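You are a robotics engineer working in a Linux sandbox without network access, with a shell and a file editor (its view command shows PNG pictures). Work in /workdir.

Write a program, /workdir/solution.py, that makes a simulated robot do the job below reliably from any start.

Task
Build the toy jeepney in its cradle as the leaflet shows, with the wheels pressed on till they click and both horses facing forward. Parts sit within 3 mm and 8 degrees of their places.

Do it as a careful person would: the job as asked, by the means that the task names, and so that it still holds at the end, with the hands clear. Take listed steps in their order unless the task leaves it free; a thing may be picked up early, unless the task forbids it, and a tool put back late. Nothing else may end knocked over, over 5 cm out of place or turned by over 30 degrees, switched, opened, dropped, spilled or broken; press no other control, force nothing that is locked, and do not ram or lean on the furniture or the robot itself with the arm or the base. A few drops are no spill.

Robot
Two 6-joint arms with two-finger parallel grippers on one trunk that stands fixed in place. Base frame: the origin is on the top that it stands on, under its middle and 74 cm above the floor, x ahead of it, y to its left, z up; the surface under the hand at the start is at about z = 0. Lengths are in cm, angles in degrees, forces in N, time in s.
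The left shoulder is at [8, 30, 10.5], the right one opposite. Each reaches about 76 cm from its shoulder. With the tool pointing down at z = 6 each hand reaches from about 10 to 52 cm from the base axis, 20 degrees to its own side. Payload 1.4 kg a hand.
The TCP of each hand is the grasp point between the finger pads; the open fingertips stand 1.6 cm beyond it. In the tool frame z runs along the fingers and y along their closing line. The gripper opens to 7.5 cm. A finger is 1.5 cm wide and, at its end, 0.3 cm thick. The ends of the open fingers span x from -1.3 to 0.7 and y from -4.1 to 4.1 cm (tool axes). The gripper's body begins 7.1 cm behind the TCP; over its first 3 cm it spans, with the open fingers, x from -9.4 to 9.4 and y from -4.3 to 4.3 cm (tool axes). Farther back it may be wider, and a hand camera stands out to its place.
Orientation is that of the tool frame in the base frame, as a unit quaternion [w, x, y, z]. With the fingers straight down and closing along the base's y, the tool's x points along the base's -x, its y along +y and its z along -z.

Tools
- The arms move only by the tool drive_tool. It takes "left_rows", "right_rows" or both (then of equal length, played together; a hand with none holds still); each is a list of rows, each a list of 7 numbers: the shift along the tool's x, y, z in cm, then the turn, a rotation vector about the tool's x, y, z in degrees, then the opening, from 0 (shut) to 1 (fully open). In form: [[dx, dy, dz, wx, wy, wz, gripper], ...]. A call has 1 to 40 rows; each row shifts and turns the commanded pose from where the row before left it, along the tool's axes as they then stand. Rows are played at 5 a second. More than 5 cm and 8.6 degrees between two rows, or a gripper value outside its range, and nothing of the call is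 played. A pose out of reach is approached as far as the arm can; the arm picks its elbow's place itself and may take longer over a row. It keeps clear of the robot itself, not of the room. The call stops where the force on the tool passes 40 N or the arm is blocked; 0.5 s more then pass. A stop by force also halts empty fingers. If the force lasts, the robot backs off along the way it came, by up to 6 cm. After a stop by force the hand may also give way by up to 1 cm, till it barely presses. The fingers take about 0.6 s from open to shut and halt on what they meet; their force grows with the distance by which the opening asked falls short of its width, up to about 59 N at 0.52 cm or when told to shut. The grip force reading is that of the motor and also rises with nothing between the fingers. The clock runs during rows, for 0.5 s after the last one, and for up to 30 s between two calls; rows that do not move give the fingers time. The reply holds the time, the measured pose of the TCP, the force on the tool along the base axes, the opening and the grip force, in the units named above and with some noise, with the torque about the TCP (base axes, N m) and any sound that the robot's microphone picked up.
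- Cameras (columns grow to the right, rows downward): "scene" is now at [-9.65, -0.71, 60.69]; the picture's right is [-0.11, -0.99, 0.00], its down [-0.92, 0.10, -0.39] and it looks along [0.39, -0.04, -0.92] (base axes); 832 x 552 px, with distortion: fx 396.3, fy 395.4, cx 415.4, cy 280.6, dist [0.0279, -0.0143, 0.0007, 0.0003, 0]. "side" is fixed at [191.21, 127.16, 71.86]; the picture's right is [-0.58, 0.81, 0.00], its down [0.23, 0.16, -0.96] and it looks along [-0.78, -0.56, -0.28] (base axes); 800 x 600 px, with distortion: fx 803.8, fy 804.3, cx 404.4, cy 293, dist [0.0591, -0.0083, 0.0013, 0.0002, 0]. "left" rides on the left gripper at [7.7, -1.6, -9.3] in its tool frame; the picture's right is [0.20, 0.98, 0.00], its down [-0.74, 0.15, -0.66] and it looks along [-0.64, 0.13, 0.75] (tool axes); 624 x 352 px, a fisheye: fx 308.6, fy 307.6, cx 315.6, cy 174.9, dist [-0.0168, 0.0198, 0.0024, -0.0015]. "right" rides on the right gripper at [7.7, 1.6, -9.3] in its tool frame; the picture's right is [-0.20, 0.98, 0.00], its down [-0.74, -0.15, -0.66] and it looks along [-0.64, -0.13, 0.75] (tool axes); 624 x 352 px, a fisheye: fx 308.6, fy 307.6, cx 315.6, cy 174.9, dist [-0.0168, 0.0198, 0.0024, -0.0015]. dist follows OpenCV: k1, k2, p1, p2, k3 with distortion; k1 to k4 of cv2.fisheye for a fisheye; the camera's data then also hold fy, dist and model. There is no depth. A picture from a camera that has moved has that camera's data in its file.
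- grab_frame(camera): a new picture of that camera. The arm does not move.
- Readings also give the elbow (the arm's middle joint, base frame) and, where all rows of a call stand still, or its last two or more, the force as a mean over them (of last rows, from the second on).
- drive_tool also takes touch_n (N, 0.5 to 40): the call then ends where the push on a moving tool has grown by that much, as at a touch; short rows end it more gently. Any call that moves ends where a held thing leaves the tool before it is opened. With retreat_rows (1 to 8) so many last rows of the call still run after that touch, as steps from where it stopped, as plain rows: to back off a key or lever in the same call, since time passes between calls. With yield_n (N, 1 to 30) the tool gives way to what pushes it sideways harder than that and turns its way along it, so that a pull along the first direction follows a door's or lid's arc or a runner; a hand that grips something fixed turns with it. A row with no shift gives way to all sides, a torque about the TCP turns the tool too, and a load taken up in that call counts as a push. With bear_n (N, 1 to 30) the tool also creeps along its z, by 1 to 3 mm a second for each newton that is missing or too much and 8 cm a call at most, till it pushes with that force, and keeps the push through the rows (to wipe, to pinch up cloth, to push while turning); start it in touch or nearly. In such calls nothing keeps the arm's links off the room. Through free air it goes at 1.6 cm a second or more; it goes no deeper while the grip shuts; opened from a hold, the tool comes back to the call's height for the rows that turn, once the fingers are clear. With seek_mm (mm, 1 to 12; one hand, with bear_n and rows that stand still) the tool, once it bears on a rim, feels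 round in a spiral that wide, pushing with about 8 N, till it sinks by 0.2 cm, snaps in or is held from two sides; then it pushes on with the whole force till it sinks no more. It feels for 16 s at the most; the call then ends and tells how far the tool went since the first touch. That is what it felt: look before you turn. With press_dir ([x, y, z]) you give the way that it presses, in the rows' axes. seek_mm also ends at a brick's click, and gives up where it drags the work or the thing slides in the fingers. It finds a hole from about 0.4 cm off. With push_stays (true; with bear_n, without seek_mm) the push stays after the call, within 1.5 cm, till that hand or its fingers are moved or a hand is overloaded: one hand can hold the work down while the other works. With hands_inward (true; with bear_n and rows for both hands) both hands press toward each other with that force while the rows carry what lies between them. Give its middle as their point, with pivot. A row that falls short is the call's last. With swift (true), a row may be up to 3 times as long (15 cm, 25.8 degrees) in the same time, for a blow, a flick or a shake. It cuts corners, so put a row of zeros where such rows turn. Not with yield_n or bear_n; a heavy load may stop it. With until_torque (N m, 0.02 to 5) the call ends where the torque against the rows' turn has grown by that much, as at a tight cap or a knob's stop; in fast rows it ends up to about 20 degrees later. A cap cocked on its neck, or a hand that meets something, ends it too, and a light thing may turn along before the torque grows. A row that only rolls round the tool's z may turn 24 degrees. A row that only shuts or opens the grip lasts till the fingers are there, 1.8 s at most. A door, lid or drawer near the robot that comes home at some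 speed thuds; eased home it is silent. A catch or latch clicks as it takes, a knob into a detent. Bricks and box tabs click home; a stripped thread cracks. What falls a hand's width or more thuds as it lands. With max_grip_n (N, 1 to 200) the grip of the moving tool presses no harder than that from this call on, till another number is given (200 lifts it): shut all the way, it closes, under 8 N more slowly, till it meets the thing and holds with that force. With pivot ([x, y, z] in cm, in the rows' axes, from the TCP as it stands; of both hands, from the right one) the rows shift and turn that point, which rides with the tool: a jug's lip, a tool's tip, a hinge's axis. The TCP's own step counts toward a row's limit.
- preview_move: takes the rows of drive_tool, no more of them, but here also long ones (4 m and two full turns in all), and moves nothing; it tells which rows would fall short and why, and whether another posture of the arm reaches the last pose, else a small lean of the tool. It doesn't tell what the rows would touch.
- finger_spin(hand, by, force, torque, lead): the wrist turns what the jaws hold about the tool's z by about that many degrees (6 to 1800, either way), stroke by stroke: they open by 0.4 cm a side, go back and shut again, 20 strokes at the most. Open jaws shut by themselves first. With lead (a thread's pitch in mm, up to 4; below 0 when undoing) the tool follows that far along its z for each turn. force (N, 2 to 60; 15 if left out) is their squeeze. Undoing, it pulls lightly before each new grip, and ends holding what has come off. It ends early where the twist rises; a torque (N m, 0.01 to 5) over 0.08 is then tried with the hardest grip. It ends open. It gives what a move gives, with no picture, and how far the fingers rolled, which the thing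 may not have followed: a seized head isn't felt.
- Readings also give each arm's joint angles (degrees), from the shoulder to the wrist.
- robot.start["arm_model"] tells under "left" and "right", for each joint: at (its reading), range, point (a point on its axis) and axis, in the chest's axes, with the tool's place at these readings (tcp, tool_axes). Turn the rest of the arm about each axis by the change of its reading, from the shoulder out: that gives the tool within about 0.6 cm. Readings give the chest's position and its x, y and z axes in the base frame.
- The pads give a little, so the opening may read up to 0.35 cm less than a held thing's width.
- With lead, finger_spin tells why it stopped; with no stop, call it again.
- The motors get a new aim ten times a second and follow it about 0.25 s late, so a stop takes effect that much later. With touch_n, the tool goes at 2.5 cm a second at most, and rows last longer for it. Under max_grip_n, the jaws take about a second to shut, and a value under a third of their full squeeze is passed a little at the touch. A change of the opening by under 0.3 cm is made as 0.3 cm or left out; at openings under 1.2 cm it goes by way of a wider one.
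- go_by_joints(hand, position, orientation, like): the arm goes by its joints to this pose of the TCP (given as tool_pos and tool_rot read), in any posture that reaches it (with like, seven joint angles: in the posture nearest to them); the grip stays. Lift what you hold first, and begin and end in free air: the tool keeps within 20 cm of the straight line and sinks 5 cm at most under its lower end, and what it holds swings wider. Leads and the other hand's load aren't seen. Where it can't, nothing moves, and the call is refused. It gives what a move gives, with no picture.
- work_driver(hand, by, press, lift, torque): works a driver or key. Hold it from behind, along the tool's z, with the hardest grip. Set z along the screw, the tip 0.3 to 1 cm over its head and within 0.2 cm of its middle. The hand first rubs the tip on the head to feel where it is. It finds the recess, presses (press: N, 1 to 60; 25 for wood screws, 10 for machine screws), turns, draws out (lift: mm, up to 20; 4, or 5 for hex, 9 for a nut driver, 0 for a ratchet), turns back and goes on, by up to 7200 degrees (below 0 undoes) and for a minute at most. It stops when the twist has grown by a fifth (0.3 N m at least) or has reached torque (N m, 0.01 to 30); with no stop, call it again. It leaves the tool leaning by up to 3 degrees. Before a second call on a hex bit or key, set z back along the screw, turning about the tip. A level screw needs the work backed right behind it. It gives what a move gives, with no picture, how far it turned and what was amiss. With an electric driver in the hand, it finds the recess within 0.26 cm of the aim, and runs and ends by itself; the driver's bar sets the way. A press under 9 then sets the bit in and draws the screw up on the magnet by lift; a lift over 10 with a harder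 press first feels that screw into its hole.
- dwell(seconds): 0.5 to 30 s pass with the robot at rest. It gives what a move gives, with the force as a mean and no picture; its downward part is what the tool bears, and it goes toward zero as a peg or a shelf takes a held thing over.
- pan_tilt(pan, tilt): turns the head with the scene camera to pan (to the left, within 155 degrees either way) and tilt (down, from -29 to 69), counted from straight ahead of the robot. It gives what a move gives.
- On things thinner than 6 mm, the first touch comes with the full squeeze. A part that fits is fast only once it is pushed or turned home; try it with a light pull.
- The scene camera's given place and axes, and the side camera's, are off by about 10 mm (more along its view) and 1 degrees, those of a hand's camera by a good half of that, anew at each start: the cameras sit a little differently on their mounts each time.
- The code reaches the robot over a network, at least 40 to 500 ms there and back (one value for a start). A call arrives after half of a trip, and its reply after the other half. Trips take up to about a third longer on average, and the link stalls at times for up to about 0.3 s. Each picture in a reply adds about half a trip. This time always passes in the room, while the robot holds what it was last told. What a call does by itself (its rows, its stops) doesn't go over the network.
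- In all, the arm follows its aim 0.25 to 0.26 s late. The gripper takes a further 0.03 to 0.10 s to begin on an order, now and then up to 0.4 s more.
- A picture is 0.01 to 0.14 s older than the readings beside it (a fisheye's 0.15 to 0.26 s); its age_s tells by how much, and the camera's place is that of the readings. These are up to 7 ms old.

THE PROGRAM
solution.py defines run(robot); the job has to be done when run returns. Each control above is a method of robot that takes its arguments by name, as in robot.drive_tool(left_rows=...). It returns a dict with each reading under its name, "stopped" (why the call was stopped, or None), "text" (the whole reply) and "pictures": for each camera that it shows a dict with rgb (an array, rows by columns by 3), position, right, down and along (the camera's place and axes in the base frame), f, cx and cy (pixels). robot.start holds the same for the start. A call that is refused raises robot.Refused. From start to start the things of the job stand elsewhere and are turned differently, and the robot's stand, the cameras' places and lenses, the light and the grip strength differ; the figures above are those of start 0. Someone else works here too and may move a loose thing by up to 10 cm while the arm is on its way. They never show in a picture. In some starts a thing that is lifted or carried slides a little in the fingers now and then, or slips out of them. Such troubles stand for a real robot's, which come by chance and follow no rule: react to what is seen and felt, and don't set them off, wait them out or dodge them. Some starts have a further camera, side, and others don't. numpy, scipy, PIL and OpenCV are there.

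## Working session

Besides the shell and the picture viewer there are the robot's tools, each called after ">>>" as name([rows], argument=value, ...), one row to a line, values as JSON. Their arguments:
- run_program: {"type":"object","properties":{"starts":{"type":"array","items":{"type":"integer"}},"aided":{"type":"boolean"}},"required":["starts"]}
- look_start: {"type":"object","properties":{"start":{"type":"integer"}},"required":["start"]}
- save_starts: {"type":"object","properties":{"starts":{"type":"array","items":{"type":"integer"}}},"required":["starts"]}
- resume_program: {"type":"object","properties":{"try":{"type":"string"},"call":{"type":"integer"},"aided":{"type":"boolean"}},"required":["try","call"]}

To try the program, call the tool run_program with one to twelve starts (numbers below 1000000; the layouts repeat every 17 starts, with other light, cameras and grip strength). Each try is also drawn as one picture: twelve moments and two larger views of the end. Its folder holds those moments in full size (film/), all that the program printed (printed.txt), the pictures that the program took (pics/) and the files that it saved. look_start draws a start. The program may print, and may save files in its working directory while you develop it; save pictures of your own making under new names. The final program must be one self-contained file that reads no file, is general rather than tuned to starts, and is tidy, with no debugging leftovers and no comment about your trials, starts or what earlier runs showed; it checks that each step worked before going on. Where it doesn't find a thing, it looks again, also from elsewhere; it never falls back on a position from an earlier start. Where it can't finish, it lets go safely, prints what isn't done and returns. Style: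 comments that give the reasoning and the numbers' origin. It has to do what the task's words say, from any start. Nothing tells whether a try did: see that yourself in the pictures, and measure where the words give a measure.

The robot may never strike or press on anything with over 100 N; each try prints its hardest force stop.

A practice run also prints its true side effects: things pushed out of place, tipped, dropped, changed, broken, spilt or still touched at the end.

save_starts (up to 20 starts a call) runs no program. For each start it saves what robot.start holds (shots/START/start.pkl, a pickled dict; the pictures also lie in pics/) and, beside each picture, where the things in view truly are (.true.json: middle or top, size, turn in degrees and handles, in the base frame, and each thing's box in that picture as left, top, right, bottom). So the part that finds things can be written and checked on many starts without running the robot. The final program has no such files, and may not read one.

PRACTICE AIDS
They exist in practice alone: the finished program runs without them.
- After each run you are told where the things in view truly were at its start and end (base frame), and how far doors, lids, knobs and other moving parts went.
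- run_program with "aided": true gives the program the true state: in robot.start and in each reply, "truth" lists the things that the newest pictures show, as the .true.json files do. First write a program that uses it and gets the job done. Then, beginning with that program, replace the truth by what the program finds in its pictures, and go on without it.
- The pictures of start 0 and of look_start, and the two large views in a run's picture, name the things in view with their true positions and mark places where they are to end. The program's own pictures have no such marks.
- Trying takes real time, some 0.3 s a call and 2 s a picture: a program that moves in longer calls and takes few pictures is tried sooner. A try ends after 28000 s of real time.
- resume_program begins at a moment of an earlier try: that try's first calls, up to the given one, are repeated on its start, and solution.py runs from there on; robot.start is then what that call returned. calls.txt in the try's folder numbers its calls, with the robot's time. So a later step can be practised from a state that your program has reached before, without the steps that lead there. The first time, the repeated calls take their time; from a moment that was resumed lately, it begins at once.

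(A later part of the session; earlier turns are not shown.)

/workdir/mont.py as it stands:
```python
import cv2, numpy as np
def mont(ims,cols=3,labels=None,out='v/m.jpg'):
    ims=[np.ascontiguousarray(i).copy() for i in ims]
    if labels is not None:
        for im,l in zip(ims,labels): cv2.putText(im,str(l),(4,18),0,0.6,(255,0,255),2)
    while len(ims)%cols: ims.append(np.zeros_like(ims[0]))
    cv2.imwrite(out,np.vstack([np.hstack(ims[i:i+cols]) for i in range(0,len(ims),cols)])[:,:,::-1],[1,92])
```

```bash
cd /workdir; wc -l src/*.py; cat solution.py; cat devrun.py; cat load.py
```

```text
   169 src/a_geom.py
   134 src/b_kit.py
   236 src/c_vision.py
    75 src/d_arm.py
   164 src/e_belief.py
   172 src/f_world.py
   134 src/g_plan.py
   142 src/h_arm.py
    99 src/i_grips.py
   169 src/j_planner.py
   191 src/k_scout.py
   249 src/l_builder.py
  1934 total
import sys,os; sys.path.insert(0,'/workdir')
os.environ['OMP_NUM_THREADS']=os.environ['OPENBLAS_NUM_THREADS']='1'
import devrun
from devrun import *
cv2.setNumThreads(1)
A=list(range(14)); Bs=[4,5,6,7,12,13]; C=[8,9,10,11]
PLAN={1:A,7:A,6:[6,7,12,13,4,5],8:Bs,0:C+[6],4:C+[7,12,13],10:[7,12,13]+C,2:[4,5,7],3:[4,5,6],5:[7,12,13,4],13:[4,5,7],16:[4,5,7,12,13]}
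def run(robot):
    k=int(os.getcwd().split('start')[-1].split('_')[0])
    main(robot,PLAN.get(k,A),40)
"""Development harness: logging, overlays, checkpoints."""
import load,pickle,time,os,traceback
from load import *
class Rec:
    def __init__(s,robot): s.r=robot; s.start=robot.start; s.Refused=robot.Refused; s.n=0; s.t0=time.time(); s.limit=1e18; s.truth={}; s.clock=0; s.f=open('rec.pkl','wb'); s.note(robot.start); pickle.dump(('start',None,robot.start),s.f)
    def note(s,r):
        s.clock=r.get('clock',s.clock)
        if 'truth' in r: s.truth=r['truth']
    def __getattr__(s,k):
        if k.startswith('__'): raise AttributeError(k)
        def call(**a):
            if time.time()>s.limit or os.path.exists('/workdir/STOP'): raise TimeUp
            r=getattr(s.r,k)(**a); s.n+=1; s.note(r); pickle.dump((k,a,r),s.f); s.f.flush(); return r
        return call
LOG=None; R=None
def log(*a): print(*a,file=LOG,flush=True)
def f(v,n=2): return ' '.join(f'{x:.{n}f}' for x in np.ravel(v))
def fT(T): d=untwist(T); return f(d[:3])+' | '+f(d[3:]/DEG,1)
TRK=[]
def vs_truth(B,things):
    """believed minus true middle, in the chassis frame"""
    ch=[t for t in R.truth if 'chassis' in t['name']]
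    if ch: R.ch=ch[0]
    if not things or 'ch' not in R.__dict__: return ''
    C=flat(*R.ch['centre'][:2],R.ch['yaw']*DEG); th=things[0]; c=[t for t in R.truth if NAMES.get(t['name'])==th.kind]
    if not c or not th.known: return ''
    p=apply(inv(B.chassis.pose)@th.pose,th.shape.centre)-(B.chassis.shape.centre[0],0,0); t=min(c,key=lambda t:np.linalg.norm(apply(inv(C),t['centre'])-p))
    return '|| true '+f(apply(inv(C),t['centre']),1)+f" yaw {t['yaw']-R.ch['yaw']:.0f} err "+f(p-apply(inv(C),t['centre']))+('' if R.ch['centre'][2]==3.8 else f" CHASSIS z {R.ch['centre'][2]}")
def hook(what,*a):
    t=f'{R.n:4d} {R.clock:6.1f} {(time.time()-R.t0)/60:5.1f}m'
    if what=='play':
        arm,rows,o=a; r=arm.reply; n=arm.name; extra=[l for l in r['text'].split('\n') if not l.startswith(('left','right','clock','chest','head','truth'))]
        log(t,n[0],f'rows {len(rows)}',{k:v for k,v in o.items() if k!='press_dir'} or '','lag',fT(inv(arm.reading)@arm.command),'F',f(r[n+'_ft_force'],0),'w',arm.width,r['stopped'] or '',' '.join(extra)[:300])
    elif what=='track':
        W,shot,th,m,found=a
        if m.length: TRK.append(f"{getattr(th,'kind','hand')}{'' if found else '!'} {m.score:.2f}/{m.surprise:.1f}/{m.length:.0f}")
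    elif what=='look':
        B,shot,things,found=a; log(t,'  look',', '.join(TRK),vs_truth(B,things)); TRK.clear()
        pickle.dump((shot.view.image.clip(0,255).astype(np.uint8),shot.hand.lens,[(sh.solids,T) for sh,T in B.world.scene(shot.hand)]),open(f'o{R.n:04d}.pkl','wb'))
    elif what=='fit':
        W,shot,th,m,place=a; log(t,'  fit',th.kind,f(m.lying[:2,3],0),f'{yaw_of(m.lying)/DEG:.0f} {m.score:.2f}/{m.evidence:.1f}')
    elif what=='move':
        B,m=a; TRK.clear(); log(t,'MOVE',m.part.kind,m.hand.name,f'cost {m.cost:.1f}','grip',fT(m.grip),'skew',f(rotvec(m.skew[:3,:3])/DEG,0),'to',getattr(m.seat and m.seat.holder,'kind','table'))
    elif what=='gripped':
        B,arm,m=a; log(t,'  gripped',arm.width,'of',m.width,'off',fT(inv(m.part.pose@m.grip@m.skew)@arm.hand.pose))
    elif what in('seated','hover'):
        B,arm,seat=a; log(t,'  '+what,fT(inv(seat_pose(seat))@arm.load.pose),'in hand',fT(arm.load.local))
    elif what=='left':
        B,part,seat=a; log(t,'  LEFT',part.kind,fT(inv(seat_pose(seat))@part.pose))
    else: log(t,'  ',what,*[x if isinstance(x,(str,int)) else f(x) for x in a if isinstance(x,(str,int,float,np.ndarray))])
def begin(robot):
    global LOG,R
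    LOG=open('log.txt','w'); R=Rec(robot); TR['hook']=hook; return R
def save(B,name):
    for a in B.arms.values(): a.robot=None; a.reply={k:v for k,v in a.reply.items() if k not in('pictures','truth')}
    pickle.dump((B,R.n),open(f'ck_{name}.pkl','wb')); log('CHECKPOINT',name,'call',R.n)
    for a in B.arms.values(): a.robot=R
def restore(path):
    B,R.n=pickle.load(open(path,'rb'))
    for a in B.arms.values(): a.robot=R
    return B
class TimeUp(BaseException): pass
def main(robot,order=None,minutes=1e9):
    R=begin(robot); R.limit=time.time()+60*minutes
    try:
        B=Builder(R); B.survey(); steps=B.steps()
        for k in order or range(len(steps)):
            part,seat=steps[k]; save(B,k)
            try: B.mount(part,seat)
            except Exception as e:
                log(traceback.format_exc()); print(k,part.kind,repr(e))
                if not isinstance(e,Setback) or any(a.load for a in B.arms.values()): break
    except TimeUp: print('time up')
    log('END real',time.time()-R.t0,'cpu',time.process_time())
_route=Space.route
def _dbg(S,a,b,*x):
    r=_route(S,a,b,*x)
    if r is None:
        log('NOWAY',S.hand.name,a/DEG,b/DEG,'clear',S.clearance(np.array([a,b])),'room',S.hand.links.room(np.array([a,b]))/DEG,'\n exits',S.clearance(np.array(S.exits(a))),S.clearance(np.array(S.exits(b))),S.hand.pose_at(a)[:3,3],S.hand.pose_at(b)[:3,3])
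        c,rad=arm_balls(S.hand,np.array([a,b]),S.width,S.load)
        for sh,T in S.bodies:
            g=[gaps(x,rad,[(sh,T)]) for x in c]
            if min(map(min,g))<1: log('   near',[k for k,v in SHAPES.items() if v is sh],[f'{x.min():.2f} ball {x.argmin()}/{len(x)}' for x in g])
    return r
Space.route=_dbg
import glob,pickle,time,os,sys
TR={'print':False,'log':[]}
def trace(what,*a):
    if 'hook' in TR: TR['hook'](what,*a)
for f in sorted(glob.glob('/workdir/src/*.py')): exec(compile(open(f).read(),f,'exec'))
np.set_printoptions(precision=2,suppress=True,linewidth=170)
from mont import mont
def draw(world,shot,scale=1,crop=None,gam=.8,scene=None):
    if scene is None:
        shot.hand.stand_at(shot.q,shot.width); scene=world.scene(shot.hand)
    im=cv2.resize((255*np.clip(shot.view.image/255.,0,1)**gam).astype(np.uint8),None,fx=scale,fy=scale,interpolation=cv2.INTER_CUBIC)
    for j in range(len(scene)):
        e=Edges(shot.view,[scene[j]]+scene[:j]+scene[j+1:],3/scale,2000)
        q=np.rint((e.pixels+.5)*scale-.5).astype(int); im[q[:,1],q[:,0]]=(255,0,255)
    if crop: x,y,w,h=[int(c*scale) for c in crop]; im=im[y:y+h,x:x+w]
    return im
NAMES={'jeepney chassis':'chassis','jeepney leaflet':'leaflet','toy roof':'roof','toy bonnet':'bonnet','toy bench':'bench','route sign':'sign','parts board':'board','toy wheel':'wheel','side panel':'panel','toy horse':'horse','windscreen':'windscreen'}
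def survey(s):
    start=pickle.load(open(f'/workdir/shots/{s%17}/start.pkl','rb'))
    _,L=pickle.load(open(sorted(glob.glob(f'/workdir/runs/00[678]_start{s}/log.pkl'))[-1],'rb'))
    tr={}
    for h,r,g in L:
        for t in g['truth']: tr[NAMES.get(t['name']),tuple(t['centre'])]=t
    W=World(start); shots=[]
    for h,r,g in L:
        H=W.hands[h]; shots.append(Shot(H,H.links.inverse(quaternion_pose(r,h))[0][0],r[h+'_width'],View(g['pictures'][h])))
    return W,shots,tr
def true_world(s):
    """World with true poses"""
    import lay
    start=pickle.load(open(f'/workdir/shots/{s}/start.pkl','rb')); tr={}
    for t in lay.things(s): tr[NAMES.get(t['name']),tuple(t['centre'])]=t
    for f in glob.glob(f'/workdir/runs/00[467]_start{s}/log.pkl'):
        L=pickle.load(open(f,'rb'))
        for x in (L[1] if isinstance(L,tuple) else L):
            for t in x[-1].get('truth',[]): tr[NAMES.get(t['name']),tuple(t['centre'])]=t
    W=World(start); z=spread(.01,.01)
    for h,H in W.hands.items(): H.stand_at(np.radians([0,-20,90,80,0,0]),7.5)
    g=lambda k:[t for (kk,_),t in tr.items() if kk==k]
    t=g('chassis')[0]; C=flat(*t['centre'][:2],t['yaw']*DEG); W.add('chassis').put(None,C,z)
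    for t in g('panel'):
        side=1 if apply(inv(C),t['centre'])[1]>0 else -1
        b=W.add('left board' if side>0 else 'right board'); b.put(None,flat(*t['centre'][:2],t['yaw']*DEG)@shift(4,-4*side,0),z)
        for k,T,_ in board_slots(side)[:5 if side>0 else 4]: W.add(k).put(b,T,z)
    for t in g('leaflet')[:1]: W.add('leaflet').put(None,flat(*t['centre'][:2],(t['yaw']+90)*DEG),z)
    if not g('leaflet'): W.add('leaflet').put(None,C@shift(28,-2,0),z)
    for k in ('bench','bonnet','roof','sign'):
        for t in g(k): W.add(k).put(None,flat(*t['centre'][:2],t['yaw']*DEG,.8*(k=='sign' and s==5)),z)
    return W
```

```bash
cd /workdir; cat src/a_geom.py src/b_kit.py
```

```text
import collections
import functools
import itertools

import cv2
import numpy as np
from scipy.sparse.csgraph import dijkstra
from scipy.spatial import cKDTree
from scipy.spatial.transform import Rotation

# ----------------------------------------------------------------------------------------------
# Poses are 4 x 4 matrices; lengths are in cm and angles in radians unless a name says degrees.
# ----------------------------------------------------------------------------------------------
DEG = np.pi / 180
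UP = np.array([0.0, 0.0, 1.0])


def rot(v):
    return cv2.Rodrigues(np.asarray(v, float))[0]


def rotvec(R):
    return Rotation.from_matrix(R).as_rotvec()


def pose(R=None, p=(0, 0, 0)):
    T = np.eye(4)
    if R is not None:
        T[:3, :3] = R
    T[:3, 3] = p
    return T


def shift(x, y=None, z=None):
    return pose(None, x if y is None else (x, y, z))


def flat(x, y, yaw, z=0.0):
    return pose(rot([0, 0, yaw]), (x, y, z))


def inv(T):
    return pose(T[:3, :3].T, -T[:3, :3].T @ T[:3, 3])


def apply(T, P):
    return np.asarray(P) @ T[:3, :3].T + T[:3, 3]


def twist(d):
    """The pose for a small step d = (shift, rotation vector)."""
    return pose(rot(d[3:]), d[:3])


def untwist(T):
    return np.r_[T[:3, 3], rotvec(T[:3, :3])]


def adjoint(T):
    """Turns a small step in T's own axes into the same step in the axes that T is given in."""
    R = T[:3, :3]
    return np.block([[R, np.cross(T[:3, 3], R.T).T], [np.zeros((3, 3)), R]])


def yaw_of(T):
    return np.arctan2(T[1, 0] - T[0, 1], T[0, 0] + T[1, 1])


def unit(v):
    return v / (np.linalg.norm(v, axis=-1, keepdims=True) + 1e-12)


# ----------------------------------------------------------------------------------------------
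# Shapes: every thing is a union of convex solids, each with a colour class.
# ----------------------------------------------------------------------------------------------
TABLE, BLACK, CHROME, WOOD, RED, YELLOW, BLUE, GREEN, ANY, FINGER, PAPER, LIGHT = range(12)


def prism(outline, axis, lo, hi, colour, far=None, smooth=False):
    """An outline in the two other axes, drawn out along `axis`; `far` is its shape at `hi`."""
    rings = [np.insert(np.array(o, float), axis, v, axis=1)
             for o, v in ((outline, lo), (outline if far is None else far, hi))]
    return rings[0], rings[1], colour, smooth


def box(x0, x1, y0, y1, z0, z1, colour):
    return prism([(x0, y0), (x1, y0), (x1, y1), (x0, y1)], 2, z0, z1, colour)


def rod(centre, radius, axis, lo, hi, colour, far=None, sides=12):
    a = (np.arange(sides) + 0.5) * 2 * np.pi / sides
    ring = np.c_[np.cos(a), np.sin(a)] / np.sqrt(np.cos(np.pi / sides))
    return prism(centre + radius * ring, axis, lo, hi, colour,
                 centre + (far or radius) * ring, smooth=True)


def socket(x, y, half_x, half_y, wall, z0, z1, colour):
    """Four walls round an opening of the given half sizes."""
    X, Y = half_x + wall, half_y + wall
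    return [box(x - X, x + X, y + s * half_y, y + s * Y, z0, z1, colour) for s in (-1, 1)] + \
           [box(x + s * half_x, x + s * X, y - half_y, y + half_y, z0, z1, colour) for s in (-1, 1)]


def moved(solids, T):
    return [(apply(T, a), apply(T, b), *rest) for a, b, *rest in solids]


class Shape:
    """The faces of some solids, for casting rays, and their edges, for matching with pictures."""

    def __init__(self, solids):
        self.solids = solids
        normals, offsets, colours, first, edges = [], [], [], [], []
        for index, (a, b, colour, smooth) in enumerate(solids):
            n, k = len(a), sum(map(len, normals))
            a1, b1 = np.roll(a, -1, 0), np.roll(b, -1, 0)
            N = unit(np.vstack([np.cross(b1 - a, b - a1), np.cross(a, a1).sum(0), np.cross(b, b1).sum(0)]))
            on = np.vstack([(a + a1 + b + b1) / 4, a.mean(0), b.mean(0)])
            N *= np.sign(((on - (a + b).mean(0) / 2) * N).sum(1))[:, None]
            normals.append(N)
            offsets.append((N * on).sum(1))
            colours += [colour] * (n + 2)
            first.append(k)
            for i in range(n):
                edges += [(a[i], a1[i], k + i, k + n, False, index), (b[i], b1[i], k + i, k + n + 1, False, index),
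                          (a[i], b[i], k + i, k + (i - 1) % n, smooth, index)]
        self.normal, self.offset = np.vstack(normals), np.concatenate(offsets)
        self.colour, self.first = np.array(colours), np.array(first + [len(colours)])
        self.a, self.b, self.face1, self.face2, self.smooth, self.owner = map(np.array, zip(*edges))
        corners = [np.vstack(s[:2]) for s in solids]
        self.lo, self.hi = np.array([c.min(0) for c in corners]), np.array([c.max(0) for c in corners])
        self.centre = (self.lo.min(0) + self.hi.max(0)) / 2
        self.radius = np.linalg.norm(self.hi.max(0) - self.centre)

    def cast(self, eye, rays):
        """Distance to the first face that each unit ray meets (inf for none), and that face."""
        depth, face = np.full(len(rays), np.inf), np.zeros(len(rays), int)
        step = 1 / (rays.T + 1e-12)
        near, far = np.zeros((len(self.lo), len(rays))), np.inf
        for k in range(3):
            t0, t1 = np.outer(self.lo[:, k] - eye[k], step[k]), np.outer(self.hi[:, k] - eye[k], step[k])
            near, far = np.maximum(near, np.minimum(t0, t1)), np.minimum(far, np.maximum(t0, t1))
        in_bounds = near <= far
        for s in np.flatnonzero(in_bounds.any(1)):
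            i, f = np.flatnonzero(in_bounds[s]), slice(self.first[s], self.first[s + 1])
            slope = rays[i] @ self.normal[f].T + 1e-12
            t = (self.offset[f] - self.normal[f] @ eye) / slope
            entries = np.where(slope < 0, t, -np.inf)
            entry = entries.max(1)
            hit = (entry < np.where(slope > 0, t, np.inf).min(1)) & (entry > 0) & (entry < depth[i])
            depth[i[hit]], face[i[hit]] = entry[hit], entries[hit].argmax(1) + self.first[s]
        return depth, face

    def distance(self, P):
        """Distance of points from the shape: exact for boxes, else it errs on the small side."""
        to_faces = np.maximum.reduceat(P @ self.normal.T - self.offset, self.first[:-1], axis=1)
        to_box = sum(np.maximum(np.abs(P[:, k, None] - (lo + hi) / 2) - (hi - lo) / 2, 0) ** 2
                     for k, (lo, hi) in enumerate(zip(self.lo.T, self.hi.T)))
        return np.where(to_faces > 0, np.maximum(to_faces, np.sqrt(to_box)), to_faces).min(1)

    def skin(self):
        """Points along all edges, about a centimetre apart."""
        spacing = 1.2
        counts = np.ceil(np.linalg.norm(self.b - self.a, axis=1) / spacing).astype(int) + 1
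        P = np.vstack([np.linspace(a, b, n) for a, b, n in zip(self.a, self.b, counts)])
        cells = np.rint(P / (0.7 * spacing))
        outer_first = np.argsort(-np.linalg.norm(P - self.centre, axis=1))
        return P[outer_first][np.unique(cells[outer_first], axis=0, return_index=True)[1]]


# ----------------------------------------------------------------------------------------------
# The kit, as measured from close pictures. Each part's frame has the jeepney's front towards -x
# and z = 0 at its underside; a wheel's origin is its middle, with the hub towards +y.
# ----------------------------------------------------------------------------------------------
SIDES = (-1, 1)
DECK, RAIL_TOP, WALL = 4.78, 5.52, 0.22
AXLES_X, AXLE_Z, AXLE_TIP, COLLAR = (-8.9, 7.1), 3.0, 5.4, 4.33
BOARD_TOP = 0.8


def chassis_solids():
    solids = [box(-12.5, 12.33, -4.21, 4.21, 3.7, DECK, BLACK),
              box(-13.31, -12.76, -4.4, 4.4, 3.41, 4.46, CHROME),      # bumper
              box(12.33, 13.41, -1.7, 1.7, 3.75, 3.95, CHROME),        # rear step
              box(-11.55, 11.37, -2.6, 2.6, 0, 1.94, WOOD),            # cradle
              box(-11.55, 11.37, -2.6, 2.6, 1.94, 3.7, ANY)]
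    solids += socket(-4.41, 0, 0.48, 3.18, WALL, DECK, RAIL_TOP, CHROME)
    for s in SIDES:
        solids += socket(4.2, s * 3.54, 7.63, 0.47, WALL, DECK, RAIL_TOP, CHROME)
        for x in AXLES_X:
            solids += [box(x - 0.75, x + 0.75, s * 2.6, s * 4.2, 2.25, 3.7, BLACK),
                       rod((x, AXLE_Z), 0.59, 1, s * 4.2, s * COLLAR, CHROME),
                       rod((x, AXLE_Z), 0.28, 1, s * COLLAR, s * AXLE_TIP, CHROME, 0.24, 8)]
    for peg in [(2.2, 1.95), (2.2, -1.95), (9.2, 1.95), (9.2, -1.95), (-10.6, 0), (-6.8, 0)]:
        solids += [rod(peg, 0.29, 2, DECK, 5.39, WOOD, sides=10), rod(peg, 0.29, 2, 5.39, 5.62, WOOD, 0.18, 10)]
    return solids


def board_slots(side):
    """Kind, place and half opening of the slots in the parts board on that side of the chassis."""
    def slot(kind, x, y, degrees, z, half):
        return kind, flat(x, side * y, degrees * DEG, z), half
    hub_out = 0 if side > 0 else 180
    return [slot("wheel", -8.5, -4.0, hub_out, 3.0, (1.76, 0.84)), slot("wheel", 0, -4.0, hub_out, 3.0, (1.76, 0.84)),
            slot("panel", -4.0, 4.0, 0, BOARD_TOP, (7.66, 0.49)),
            slot("horse", 9.55, 4.8, 90 * side, BOARD_TOP, (0.48, 1.04)),
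            slot("windscreen", 9.5, -3.0, 0, BOARD_TOP, (0.5, 3.2))]


def board_solids(side):
    solids = [box(-12.42, 12.42, -6.43, 6.43, 0, BOARD_TOP, WOOD)]
    for _, T, half in board_slots(side):
        solids += socket(*T[:2, 3], *half, WALL, BOARD_TOP, 1.52, WOOD)
    return solids


def bonnet_solids():
    solids = [box(-3.47, 3.57, -2.73, 2.73, 0, 3.31, RED), box(-3.63, -3.47, -1.49, 1.49, 0.53, 2.9, ANY)]
    for s in SIDES:
        solids += [box(-2.86, 2.71, s * 2.73, s * 5.59, 0.78, 1.02, YELLOW),
                   rod((s * 2.16, 2.2), 0.47, 0, -3.75, -3.47, CHROME)]
        solids += socket(-1.79, s * 1.6, 1.02, 0.51, 0.2, 3.31, 4.02, CHROME)
    return solids


def roof_solids():
    solids = [box(-8.94, 8.94, -4.28, 4.28, 0.54, 1.16, BLUE), box(-2.61, 5.26, -1.93, 1.93, 1.16, 2.9, WOOD)]
    solids += [box(x - 0.13, x + 0.13, -1.95, 1.95, 1.16, 2.92, BLACK) for x in (-0.9, 3.53)]
    solids += socket(-7.25, 0, 0.48, 2.8, WALL, 1.16, 1.76, CHROME)
    for s in SIDES:
        solids += [box(-8.59, 9.0, s * 4.04, s * 4.29, 0, 0.54, YELLOW),
                   box(-5.65, 8.29, s * 3.84, s * 4.15, 1.16, 1.63, CHROME)]
    return solids


def panel_solids():
    bands = [(0, 0.8, ANY), (0.8, 2.23, RED), (2.23, 2.55, YELLOW), (2.55, 3.18, CHROME), (5.47, 6.17, YELLOW)]
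    return [box(-7.46, 7.46, -0.33, 0.33, *band) for band in bands] + \
           [box(x - 0.25, x + 0.25, -0.33, 0.33, 3.18, 5.47, CHROME) for x in (-7.21, -3.6, 0, 3.6, 7.21)]


def windscreen_solids():
    return [box(-0.33, 0.33, -3.03, 3.03, 0, 3.61, RED), box(-0.33, 0.33, -3.03, 3.03, 5.65, 6.15, RED),
            box(-0.1, 0.1, -2.7, 2.7, 3.61, 5.65, ANY)] + \
           [box(-0.33, 0.33, y - 0.18, y + 0.18, 3.61, 5.65, CHROME) for y in (-2.85, 0, 2.85)]


def wheel_solids():
    shoulders = [rod((0, 0), 2.18, 1, s * 0.5, s * 0.67, BLACK, 1.92, 24) for s in SIDES]
    return [rod((0, 0), 2.18, 1, -0.5, 0.5, BLACK, sides=24), *shoulders,
            rod((0, 0), 1.33, 1, 0.67, 0.7, YELLOW, sides=16), rod((0, 0), 0.79, 1, 0.7, 0.73, CHROME)]


def horse_solids():
    outlines = [[(-1.05, 0.55), (-0.6, 0.55), (-0.6, 1.4), (-1.05, 1.4)],      # forelegs
                [(0.5, 0.55), (0.9, 0.55), (0.9, 1.4), (0.5, 1.4)],            # hind legs
                [(-1.05, 1.4), (0.9, 1.4), (0.9, 2.35), (-1.05, 2.35)],        # body
                [(-1.05, 2.35), (-0.3, 2.35), (-0.9, 3.52), (-1.12, 2.8)],     # neck
                [(-1.7, 2.9), (-1.45, 2.6), (-1.12, 2.8), (-0.9, 3.52)],       # head
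                [(0.9, 1.8), (1.38, 1.25), (1.42, 1.55), (0.9, 2.25)]]         # tail
    return [box(-0.9, 0.9, -0.38, 0.38, 0, 0.55, CHROME)] + [prism(o, 1, -0.29, 0.29, CHROME) for o in outlines]


SHAPES = {kind: Shape(solids) for kind, solids in {
    "chassis": chassis_solids(), "left board": board_solids(1), "right board": board_solids(-1),
    "bonnet": bonnet_solids(), "roof": roof_solids(), "panel": panel_solids(),
    "windscreen": windscreen_solids(), "horse": horse_solids(), "wheel": wheel_solids(),
    "bench": [box(-4.97, 4.97, -0.78, 0.78, 0, 1.23, WOOD), box(-4.91, 4.91, -0.74, 0.74, 1.23, 2.12, GREEN)],
    "sign": [box(-0.33, 0.33, -2.56, 2.56, 0, 2.59, YELLOW)],
    "leaflet": [prism([(-9.65, 0), (9.65, 0), (5.6, 26.5), (5.3, 26.5)], 1, -21, 21, PAPER)],
}.items()}


def resting(kind, degrees):
    """The pose of a part that lies on the table over the origin, turned by this rotation vector."""
    shape, R = SHAPES[kind], rot(np.array(degrees) * DEG)
    middle = R @ shape.centre
    return pose(R, (-middle[0], -middle[1], -(shape.a @ R[2]).min()))


# The robot's own bodies that show in pictures: the fingers' slides, an arm's foot, the head's pole.
SLIDES = Shape([box(-9.0, 0.6, -4.5, 4.5, -9.0, -6.2, FINGER)])
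FOOT = Shape([box(-3.8, 3.8, -10.2, 10.2, 0, 0.6, FINGER), rod((0, 0), 5.2, 2, 0.6, 14, FINGER)])
POLE = Shape([rod((0, 0), 4.6, 2, 0, 4.5, ANY), rod((0, 0), 3.4, 2, 4.5, 11, FINGER),
              prism([(-3, -2), (1.5, -2), (1.5, 2), (-3, 2)], 2, 11, 66, FINGER,
                    [(-17, -2), (-12, -2), (-12, 2), (-17, 2)])])


OPEN = 7.5
PAD = np.array([-0.1, 0, 0.9])      # the point between the pads, near their tips, that goes on a part


def hand_shape(width):
    """Both fingers in the tool frame: wedges with a straight front edge at +x."""
    sections = [(1.6, -0.68, 0, 0.29), (-1.04, -2.92, 0.06, 0.73), (-4.7, -6.25, 0.3, 2.25), (-6.6, -8.6, 0.3, 2.6)]
    solids = []
    for s in SIDES:
        rings = [[(x, s * (width / 2 + y)) for x, y in ((0.54, inner), (0.54, outer), (back, outer), (back, inner))]
                 for _, back, inner, outer in sections]
        solids += [prism(rings[k], 2, sections[k][0], sections[k + 1][0], FINGER, rings[k + 1]) for k in range(3)]
    return Shape(solids)
```

```bash
cd /workdir; cat src/c_vision.py
```

```text
# ----------------------------------------------------------------------------------------------
# Pictures. A thing's pose is found by laying the edges of its shape on those in a hand camera's
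# picture. A "scene" is a list of (shape, pose in the camera's frame), the thing sought first.
# ----------------------------------------------------------------------------------------------
QUARTER_TURN = np.array([[0.0, 1], [-1, 0]])
IMAGE_CIRCLE = 325      # px; the fisheye's picture is black outside this radius
TABLE_TINT = np.array([0.91, 1, 0.92])


def ramp(x, zero, one):
    return np.clip((x - zero) / (one - zero), 0, 1)


def colour_classes(image):
    """How well each pixel suits each colour class, for a picture with the table at 200."""
    hue, sat, val = cv2.split(cv2.cvtColor(cv2.GaussianBlur(image, (0, 0), 0.6) + 4, cv2.COLOR_RGB2HSV))

    def near(centre, inner, outer):
        return ramp(np.abs((hue - centre + 180) % 360 - 180), outer, inner)
    dark = ramp(val, 135, 85) * ramp(sat * val, 32, 18)
    classes = {TABLE: near(120, 45, 70) * ramp(sat, 0.5, 0.35) * ramp(val, 45, 90),
               BLACK: dark, FINGER: dark, LIGHT: 1 - dark, ANY: np.full_like(val, 0.5),
               CHROME: 0.25 + 0.45 * ramp(val, 60, 130) * ramp(sat, 0.5, 0.25),
               WOOD: near(34, 7, 16) * ramp(sat, 0.22, 0.38) * ramp(val, 25, 50) * ramp(sat, 0.95, 0.75),
               RED: near(2, 12, 22) * ramp(sat, 0.25, 0.45) * ramp(val, 25, 50),
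               YELLOW: near(48, 7, 14) * ramp(sat, 0.28, 0.45) * ramp(val, 35, 70),
               BLUE: near(222, 20, 35) * ramp(sat, 0.15, 0.35) * ramp(val, 15, 35),
               GREEN: near(140, 20, 35) * ramp(sat, 0.3, 0.48) * ramp(val, 15, 35),
               PAPER: near(25, 35, 55) * ramp(sat, 0.36, 0.26) * ramp(val, 85, 120)}
    return (255 * np.stack([classes[c] for c in sorted(classes)], -1)).astype(np.uint8)


class Lens:
    def __init__(self, picture):
        self.size = np.array(picture["rgb"].shape[1::-1])
        self.focal, self.centre = np.array([picture["f"], picture["fy"]]), np.array([picture["cx"], picture["cy"]])
        self.stretch = np.r_[np.asarray(picture["dist"])[::-1], 1]

    def project(self, P):
        r = np.hypot(P[..., 0], P[..., 1]) + 1e-9
        angle = np.arctan2(r, P[..., 2])
        return (angle * np.polyval(self.stretch, angle ** 2) / r)[..., None] * P[..., :2] * self.focal + self.centre

    def rays(self, pixels):
        u = (pixels - self.centre) / self.focal
        angle = r = np.linalg.norm(u, axis=-1) + 1e-9
        for _ in range(3):
            angle = r / np.polyval(self.stretch, angle ** 2)
        return np.concatenate([u * (np.sin(angle) / r)[..., None], np.cos(angle)[..., None]], -1)

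    def shows(self, pixels, margin=5):
        return ((pixels > margin) & (pixels < self.size - 1 - margin)).all(-1) & \
               (np.linalg.norm(pixels - self.centre, axis=-1) < IMAGE_CIRCLE + 5 - margin)

    def flow(self, T, P):
        """How the pixels of a body's points P move with a small step of its pose T."""
        seen = apply(T, P)
        shifts = np.stack([self.project(seen + 1e-3 * axis) - self.project(seen) for axis in T[:3, :3].T], -1) * 1e3
        return np.concatenate([shifts, np.cross(P[:, None], shifts)], -1)


class View(Lens):
    def __init__(self, picture):
        super().__init__(picture)
        # Exposure and colour cast vary; the lit part of the pale green table sets them right.
        image = picture["rgb"].astype(np.float32)
        spots = cv2.GaussianBlur(image, (0, 0), 2)[::4, ::4].reshape(-1, 3)
        red, green, blue = spots.T
        table = spots[(green > 1.01 * np.maximum(red, blue)) & (green < 1.3 * red) & (green > 70)]
        if len(table) > 100:
            lit = np.median(table[table[:, 1] >= np.percentile(table[:, 1], 60)], axis=0)
            image *= (200 / lit[1] * np.clip(TABLE_TINT * lit[1] / lit, 0.9, 1.1)).astype(np.float32)
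        self.image = image
        self.classes = {0: colour_classes(self.image)}

    def suits(self, pixels, colours, blur=0):
        if blur not in self.classes:
            self.classes[blur] = cv2.blur(self.classes[0], (2 * blur + 1, 2 * blur + 1))
        x, y = np.moveaxis(np.clip(pixels + 0.5, 0, self.size - 1).astype(int), -1, 0)
        return self.classes[blur][y, x, colours] / np.float32(255)

    def colours(self, pixels):
        return cv2.remap(self.image, pixels.astype(np.float32), None, cv2.INTER_LINEAR,
                         borderMode=cv2.BORDER_REPLICATE)


def cast(scene, rays):
    """For each ray: distance, index in the scene, colour class and normal of what it meets."""
    n = len(rays)
    depth, who, colour, normal = np.full(n, 1e3), np.full(n, -1), np.full(n, TABLE), np.zeros((n, 3))
    for index, (shape, T) in enumerate(scene):
        centre = apply(T, shape.centre)
        along = rays @ centre
        i = np.flatnonzero((centre @ centre - along ** 2 < shape.radius ** 2) & (along > -shape.radius))
        if len(i):
            d, face = shape.cast(inv(T)[:3, 3], rays[i] @ T[:3, :3])
            nearer = d < depth[i]
            i, face = i[nearer], face[nearer]
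            depth[i], who[i], colour[i] = d[nearer], index, shape.colour[face]
            normal[i] = shape.normal[face] @ T[:3, :3].T
    return depth, who, colour, normal


class Edges:
    """Points on the edges of a scene's first thing that should show, about `gap` pixels apart."""

    def __init__(self, lens, scene, gap, most=400):
        shape, T = scene[0]
        facing = shape.normal @ inv(T)[:3, 3] > shape.offset
        one, other = facing[shape.face1], facing[shape.face2]
        shown = np.where(shape.smooth, one != other, one | other)
        A, B = apply(T, shape.a[shown]), apply(T, shape.b[shown])
        ends = np.r_[0, np.cumsum(np.linalg.norm(unit(A) - unit(B), axis=1) * lens.focal[0])]
        gap = max(gap, ends[-1] / (3 * most))
        marks = np.arange(gap / 2, ends[-1], gap)
        k = np.searchsorted(ends, marks) - 1
        P = A[k] + (B - A)[k] * ((marks - ends[k]) / np.diff(ends)[k])[:, None]
        pixels = lens.project(P)
        normal = unit(lens.project(P + 0.01 * unit(B - A)[k]) - pixels) @ QUARTER_TURN
        keep = lens.shows(pixels) & (P[:, 2] > 1)
        P, pixels, normal = P[keep], pixels[keep], normal[keep]

        # Rays just either side tell whether an edge is hidden, and which colours meet at it.
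        def beside(offset):
            hits = cast(scene, lens.rays(np.vstack([pixels - offset * normal, pixels + offset * normal])))
            return (h.reshape(2, len(pixels), *h.shape[1:]) for h in hits)
        depth, who, colour, face = beside(0.7)
        distance = np.linalg.norm(P, axis=1)
        slack = 0.2 + distance / 200
        own = (who == 0) & (np.abs(depth - distance) < slack)
        step = (colour[0] != colour[1]) | ((face[0] * face[1]).sum(1) < 0.8) | (np.ptp(depth, axis=0) > 2 * slack)
        keep = own.any(0) & (depth.min(0) > distance - slack) & step
        self.points, pixels, normal, colour = apply(inv(T), P[keep]), pixels[keep], normal[keep], colour[:, keep]

        # Creases may not show at all, thin stripes blur and chrome takes any colour: they count less.
        _, _, farther, _ = beside(2.5)
        self.plain = colour[0] != colour[1]
        broad = (farther == colour).all(0) & ~np.isin(colour, (CHROME, ANY)).any(0)
        self.trust = np.where(self.plain, np.where(broad, 1, 0.35), 0.12)
        self.length = self.trust.sum() * gap
        colour[(colour == TABLE) & (colour[::-1] == FINGER)] = LIGHT    # the room may be behind a finger
        self.pixels, self.normal, self.colour = pixels, normal, colour
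        self.flow = lens.flow(T, self.points)
        self.across = np.einsum("na,nak->nk", self.normal, self.flow)

    def doubt(self, cov):
        """How far (px) the edges may be off for this covariance of the pose."""
        return np.sqrt(np.einsum("nak,kl,nal->", self.flow, cov, self.flow) / len(self.flow))

    def find(self, view, reach):
        """For each point, the offset (px) and quality (0..1) of the best edge within `reach`."""
        offsets = np.arange(-reach - 1.5, reach + 1.6, 0.5)
        line = self.pixels[:, None] + offsets[:, None] * self.normal[:, None]
        profile = sum(view.colours(line + side * (self.normal @ QUARTER_TURN)[:, None]) for side in (-1.5, 0, 1.5)) / 3
        change = profile[:, 4:] - profile[:, :-4] + profile[:, 3:-1] - profile[:, 1:-3]
        strength = np.linalg.norm(change, axis=2) / 1.5
        before, here, after = strength[:, :-2], strength[:, 1:-1], strength[:, 2:]
        offsets, line = offsets[3:-3], line[:, 3:-3]
        peak = offsets + 0.25 * (before - after) / np.minimum(before - 2 * here + after, -1e-6)
        quality = ((here >= before) & (here > after)) / (1 + ((10 + 0.06 * profile[:, 3:-3].mean(2)) / (here + 1e-6)) ** 2)

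        # The right colours have to lie on the right sides, and black is darker than all else.
        (aa, ab), (ba, bb) = [[view.suits(line + side * self.normal[:, None], colour[:, None])
                               for side in (-2, 2)] for colour in self.colour]
        quality *= (0.1 + np.sqrt(aa * bb)) * np.where(aa - ab + bb - ba < -0.1, 0.1, 1)
        dark = np.isin(self.colour, (BLACK, FINGER)).astype(int)
        quality *= np.where((dark[0] - dark[1])[:, None] * change[:, 1:-1].sum(2) < 0, 0.1, 1)
        best = np.arange(len(line)), (quality * np.exp(-(offsets / reach) ** 2)).argmax(1)
        return np.clip(peak[best], -reach, reach), quality[best]


def rough_step(view, scene, cov, rng):
    """Searches within `cov` for the step that best brings the colours to their sides of the edges.
    Gives the step, its merit (0..1) and the width (px) of the edges that were used."""
    edges = Edges(view, scene, 3, most=130)
    use = edges.plain
    if use.sum() < 6:
        return np.zeros(6), 0, 0
    pixels, normal, flow, (inner, outer) = edges.pixels[use], edges.normal[use], edges.flow[use], edges.colour[:, use]
    blur = int(np.clip(min(edges.doubt(cov) / 3, pixels.std(0).mean() / 5), 1, 5))
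    mean, spread, stiffness = np.zeros(6), 2 * cov, np.linalg.inv(cov)
    for count in (400, 150, 150, 150, 150):
        steps = np.vstack([mean, mean + rng.standard_normal((count, 6)) @ np.linalg.cholesky(spread).T])
        moved = pixels + (steps @ flow.reshape(-1, 6).T).reshape(len(steps), -1, 2)
        merit = (view.suits(moved - (blur + 0.5) * normal, inner, blur) *
                 view.suits(moved + (blur + 0.5) * normal, outer, blur)) @ edges.trust[use] / edges.trust[use].sum()
        best = steps[np.argsort(0.001 * ((steps @ stiffness) * steps).sum(1) - merit)[:20]]
        mean, spread = best.mean(0), 0.8 * np.cov(best.T) + 0.2 * spread
    return best[0], merit.max(), blur


class Match:
    """The pose of a scene's first thing, which is expected there within the covariance `cov`."""
    LEAST = 10          # edge points needed to say anything
    EDGE_ERROR = 0.6    # px; neighbouring points share their errors, so at most 40 count in full

    def __init__(self, view, scene, cov):
        (shape, start), others = scene[0], scene[1:]
        self.pose, self.score, self.length = start, 0, 0
        edges = Edges(view, scene, 3)
        if len(edges.pixels) < self.LEAST:
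            return
        doubt, rng, scale = edges.doubt(cov), np.random.default_rng(0), 1
        if edges.length < 15 + 4 * doubt:       # a scrap of a thing fits in too many places
            return
        while doubt * scale > 2.5:
            step, _, blur = rough_step(view, [(shape, self.pose)] + others, cov * scale ** 2, rng)
            self.pose, scale = self.pose @ twist(step), min(scale / 3, 1.5 * blur / doubt)

        stiffness = np.linalg.inv(cov)
        for reach in (5, 3.5, 2.5) if doubt > 1.2 else (3.5, 2.5):
            if self.pose is not start:
                edges = Edges(view, [(shape, self.pose)] + others, 3)
            if len(edges.pixels) < self.LEAST:
                return
            offset, quality = edges.find(view, reach)
            weight = quality * np.sqrt(edges.trust)
            weight *= min(1, 40 / (weight.sum() + 1e-9)) / self.EDGE_ERROR ** 2
            so_far, step = untwist(inv(start) @ self.pose), np.zeros(6)
            for _ in range(5):
                robust = weight / (1 + (3 * (offset - edges.across @ step) / reach) ** 2) ** 2
                self.info = (edges.across.T * robust) @ edges.across
                step = np.linalg.solve(self.info + stiffness, edges.across.T @ (robust * offset) - stiffness @ so_far)
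            self.pose = self.pose @ twist(step)
        fits = quality * np.exp(-(offset - edges.across @ step) ** 2 / 2)
        self.step = untwist(inv(start) @ self.pose)
        self.surprise = np.sqrt(self.step @ stiffness @ self.step)      # in standard deviations
        self.score = np.average(fits, weights=edges.trust)
        self.length = edges.length

    @property
    def evidence(self):
        """Edges that are laid anywhere on a busy picture score up to about 0.25."""
        return (self.score - 0.25) * np.sqrt(self.length)
```

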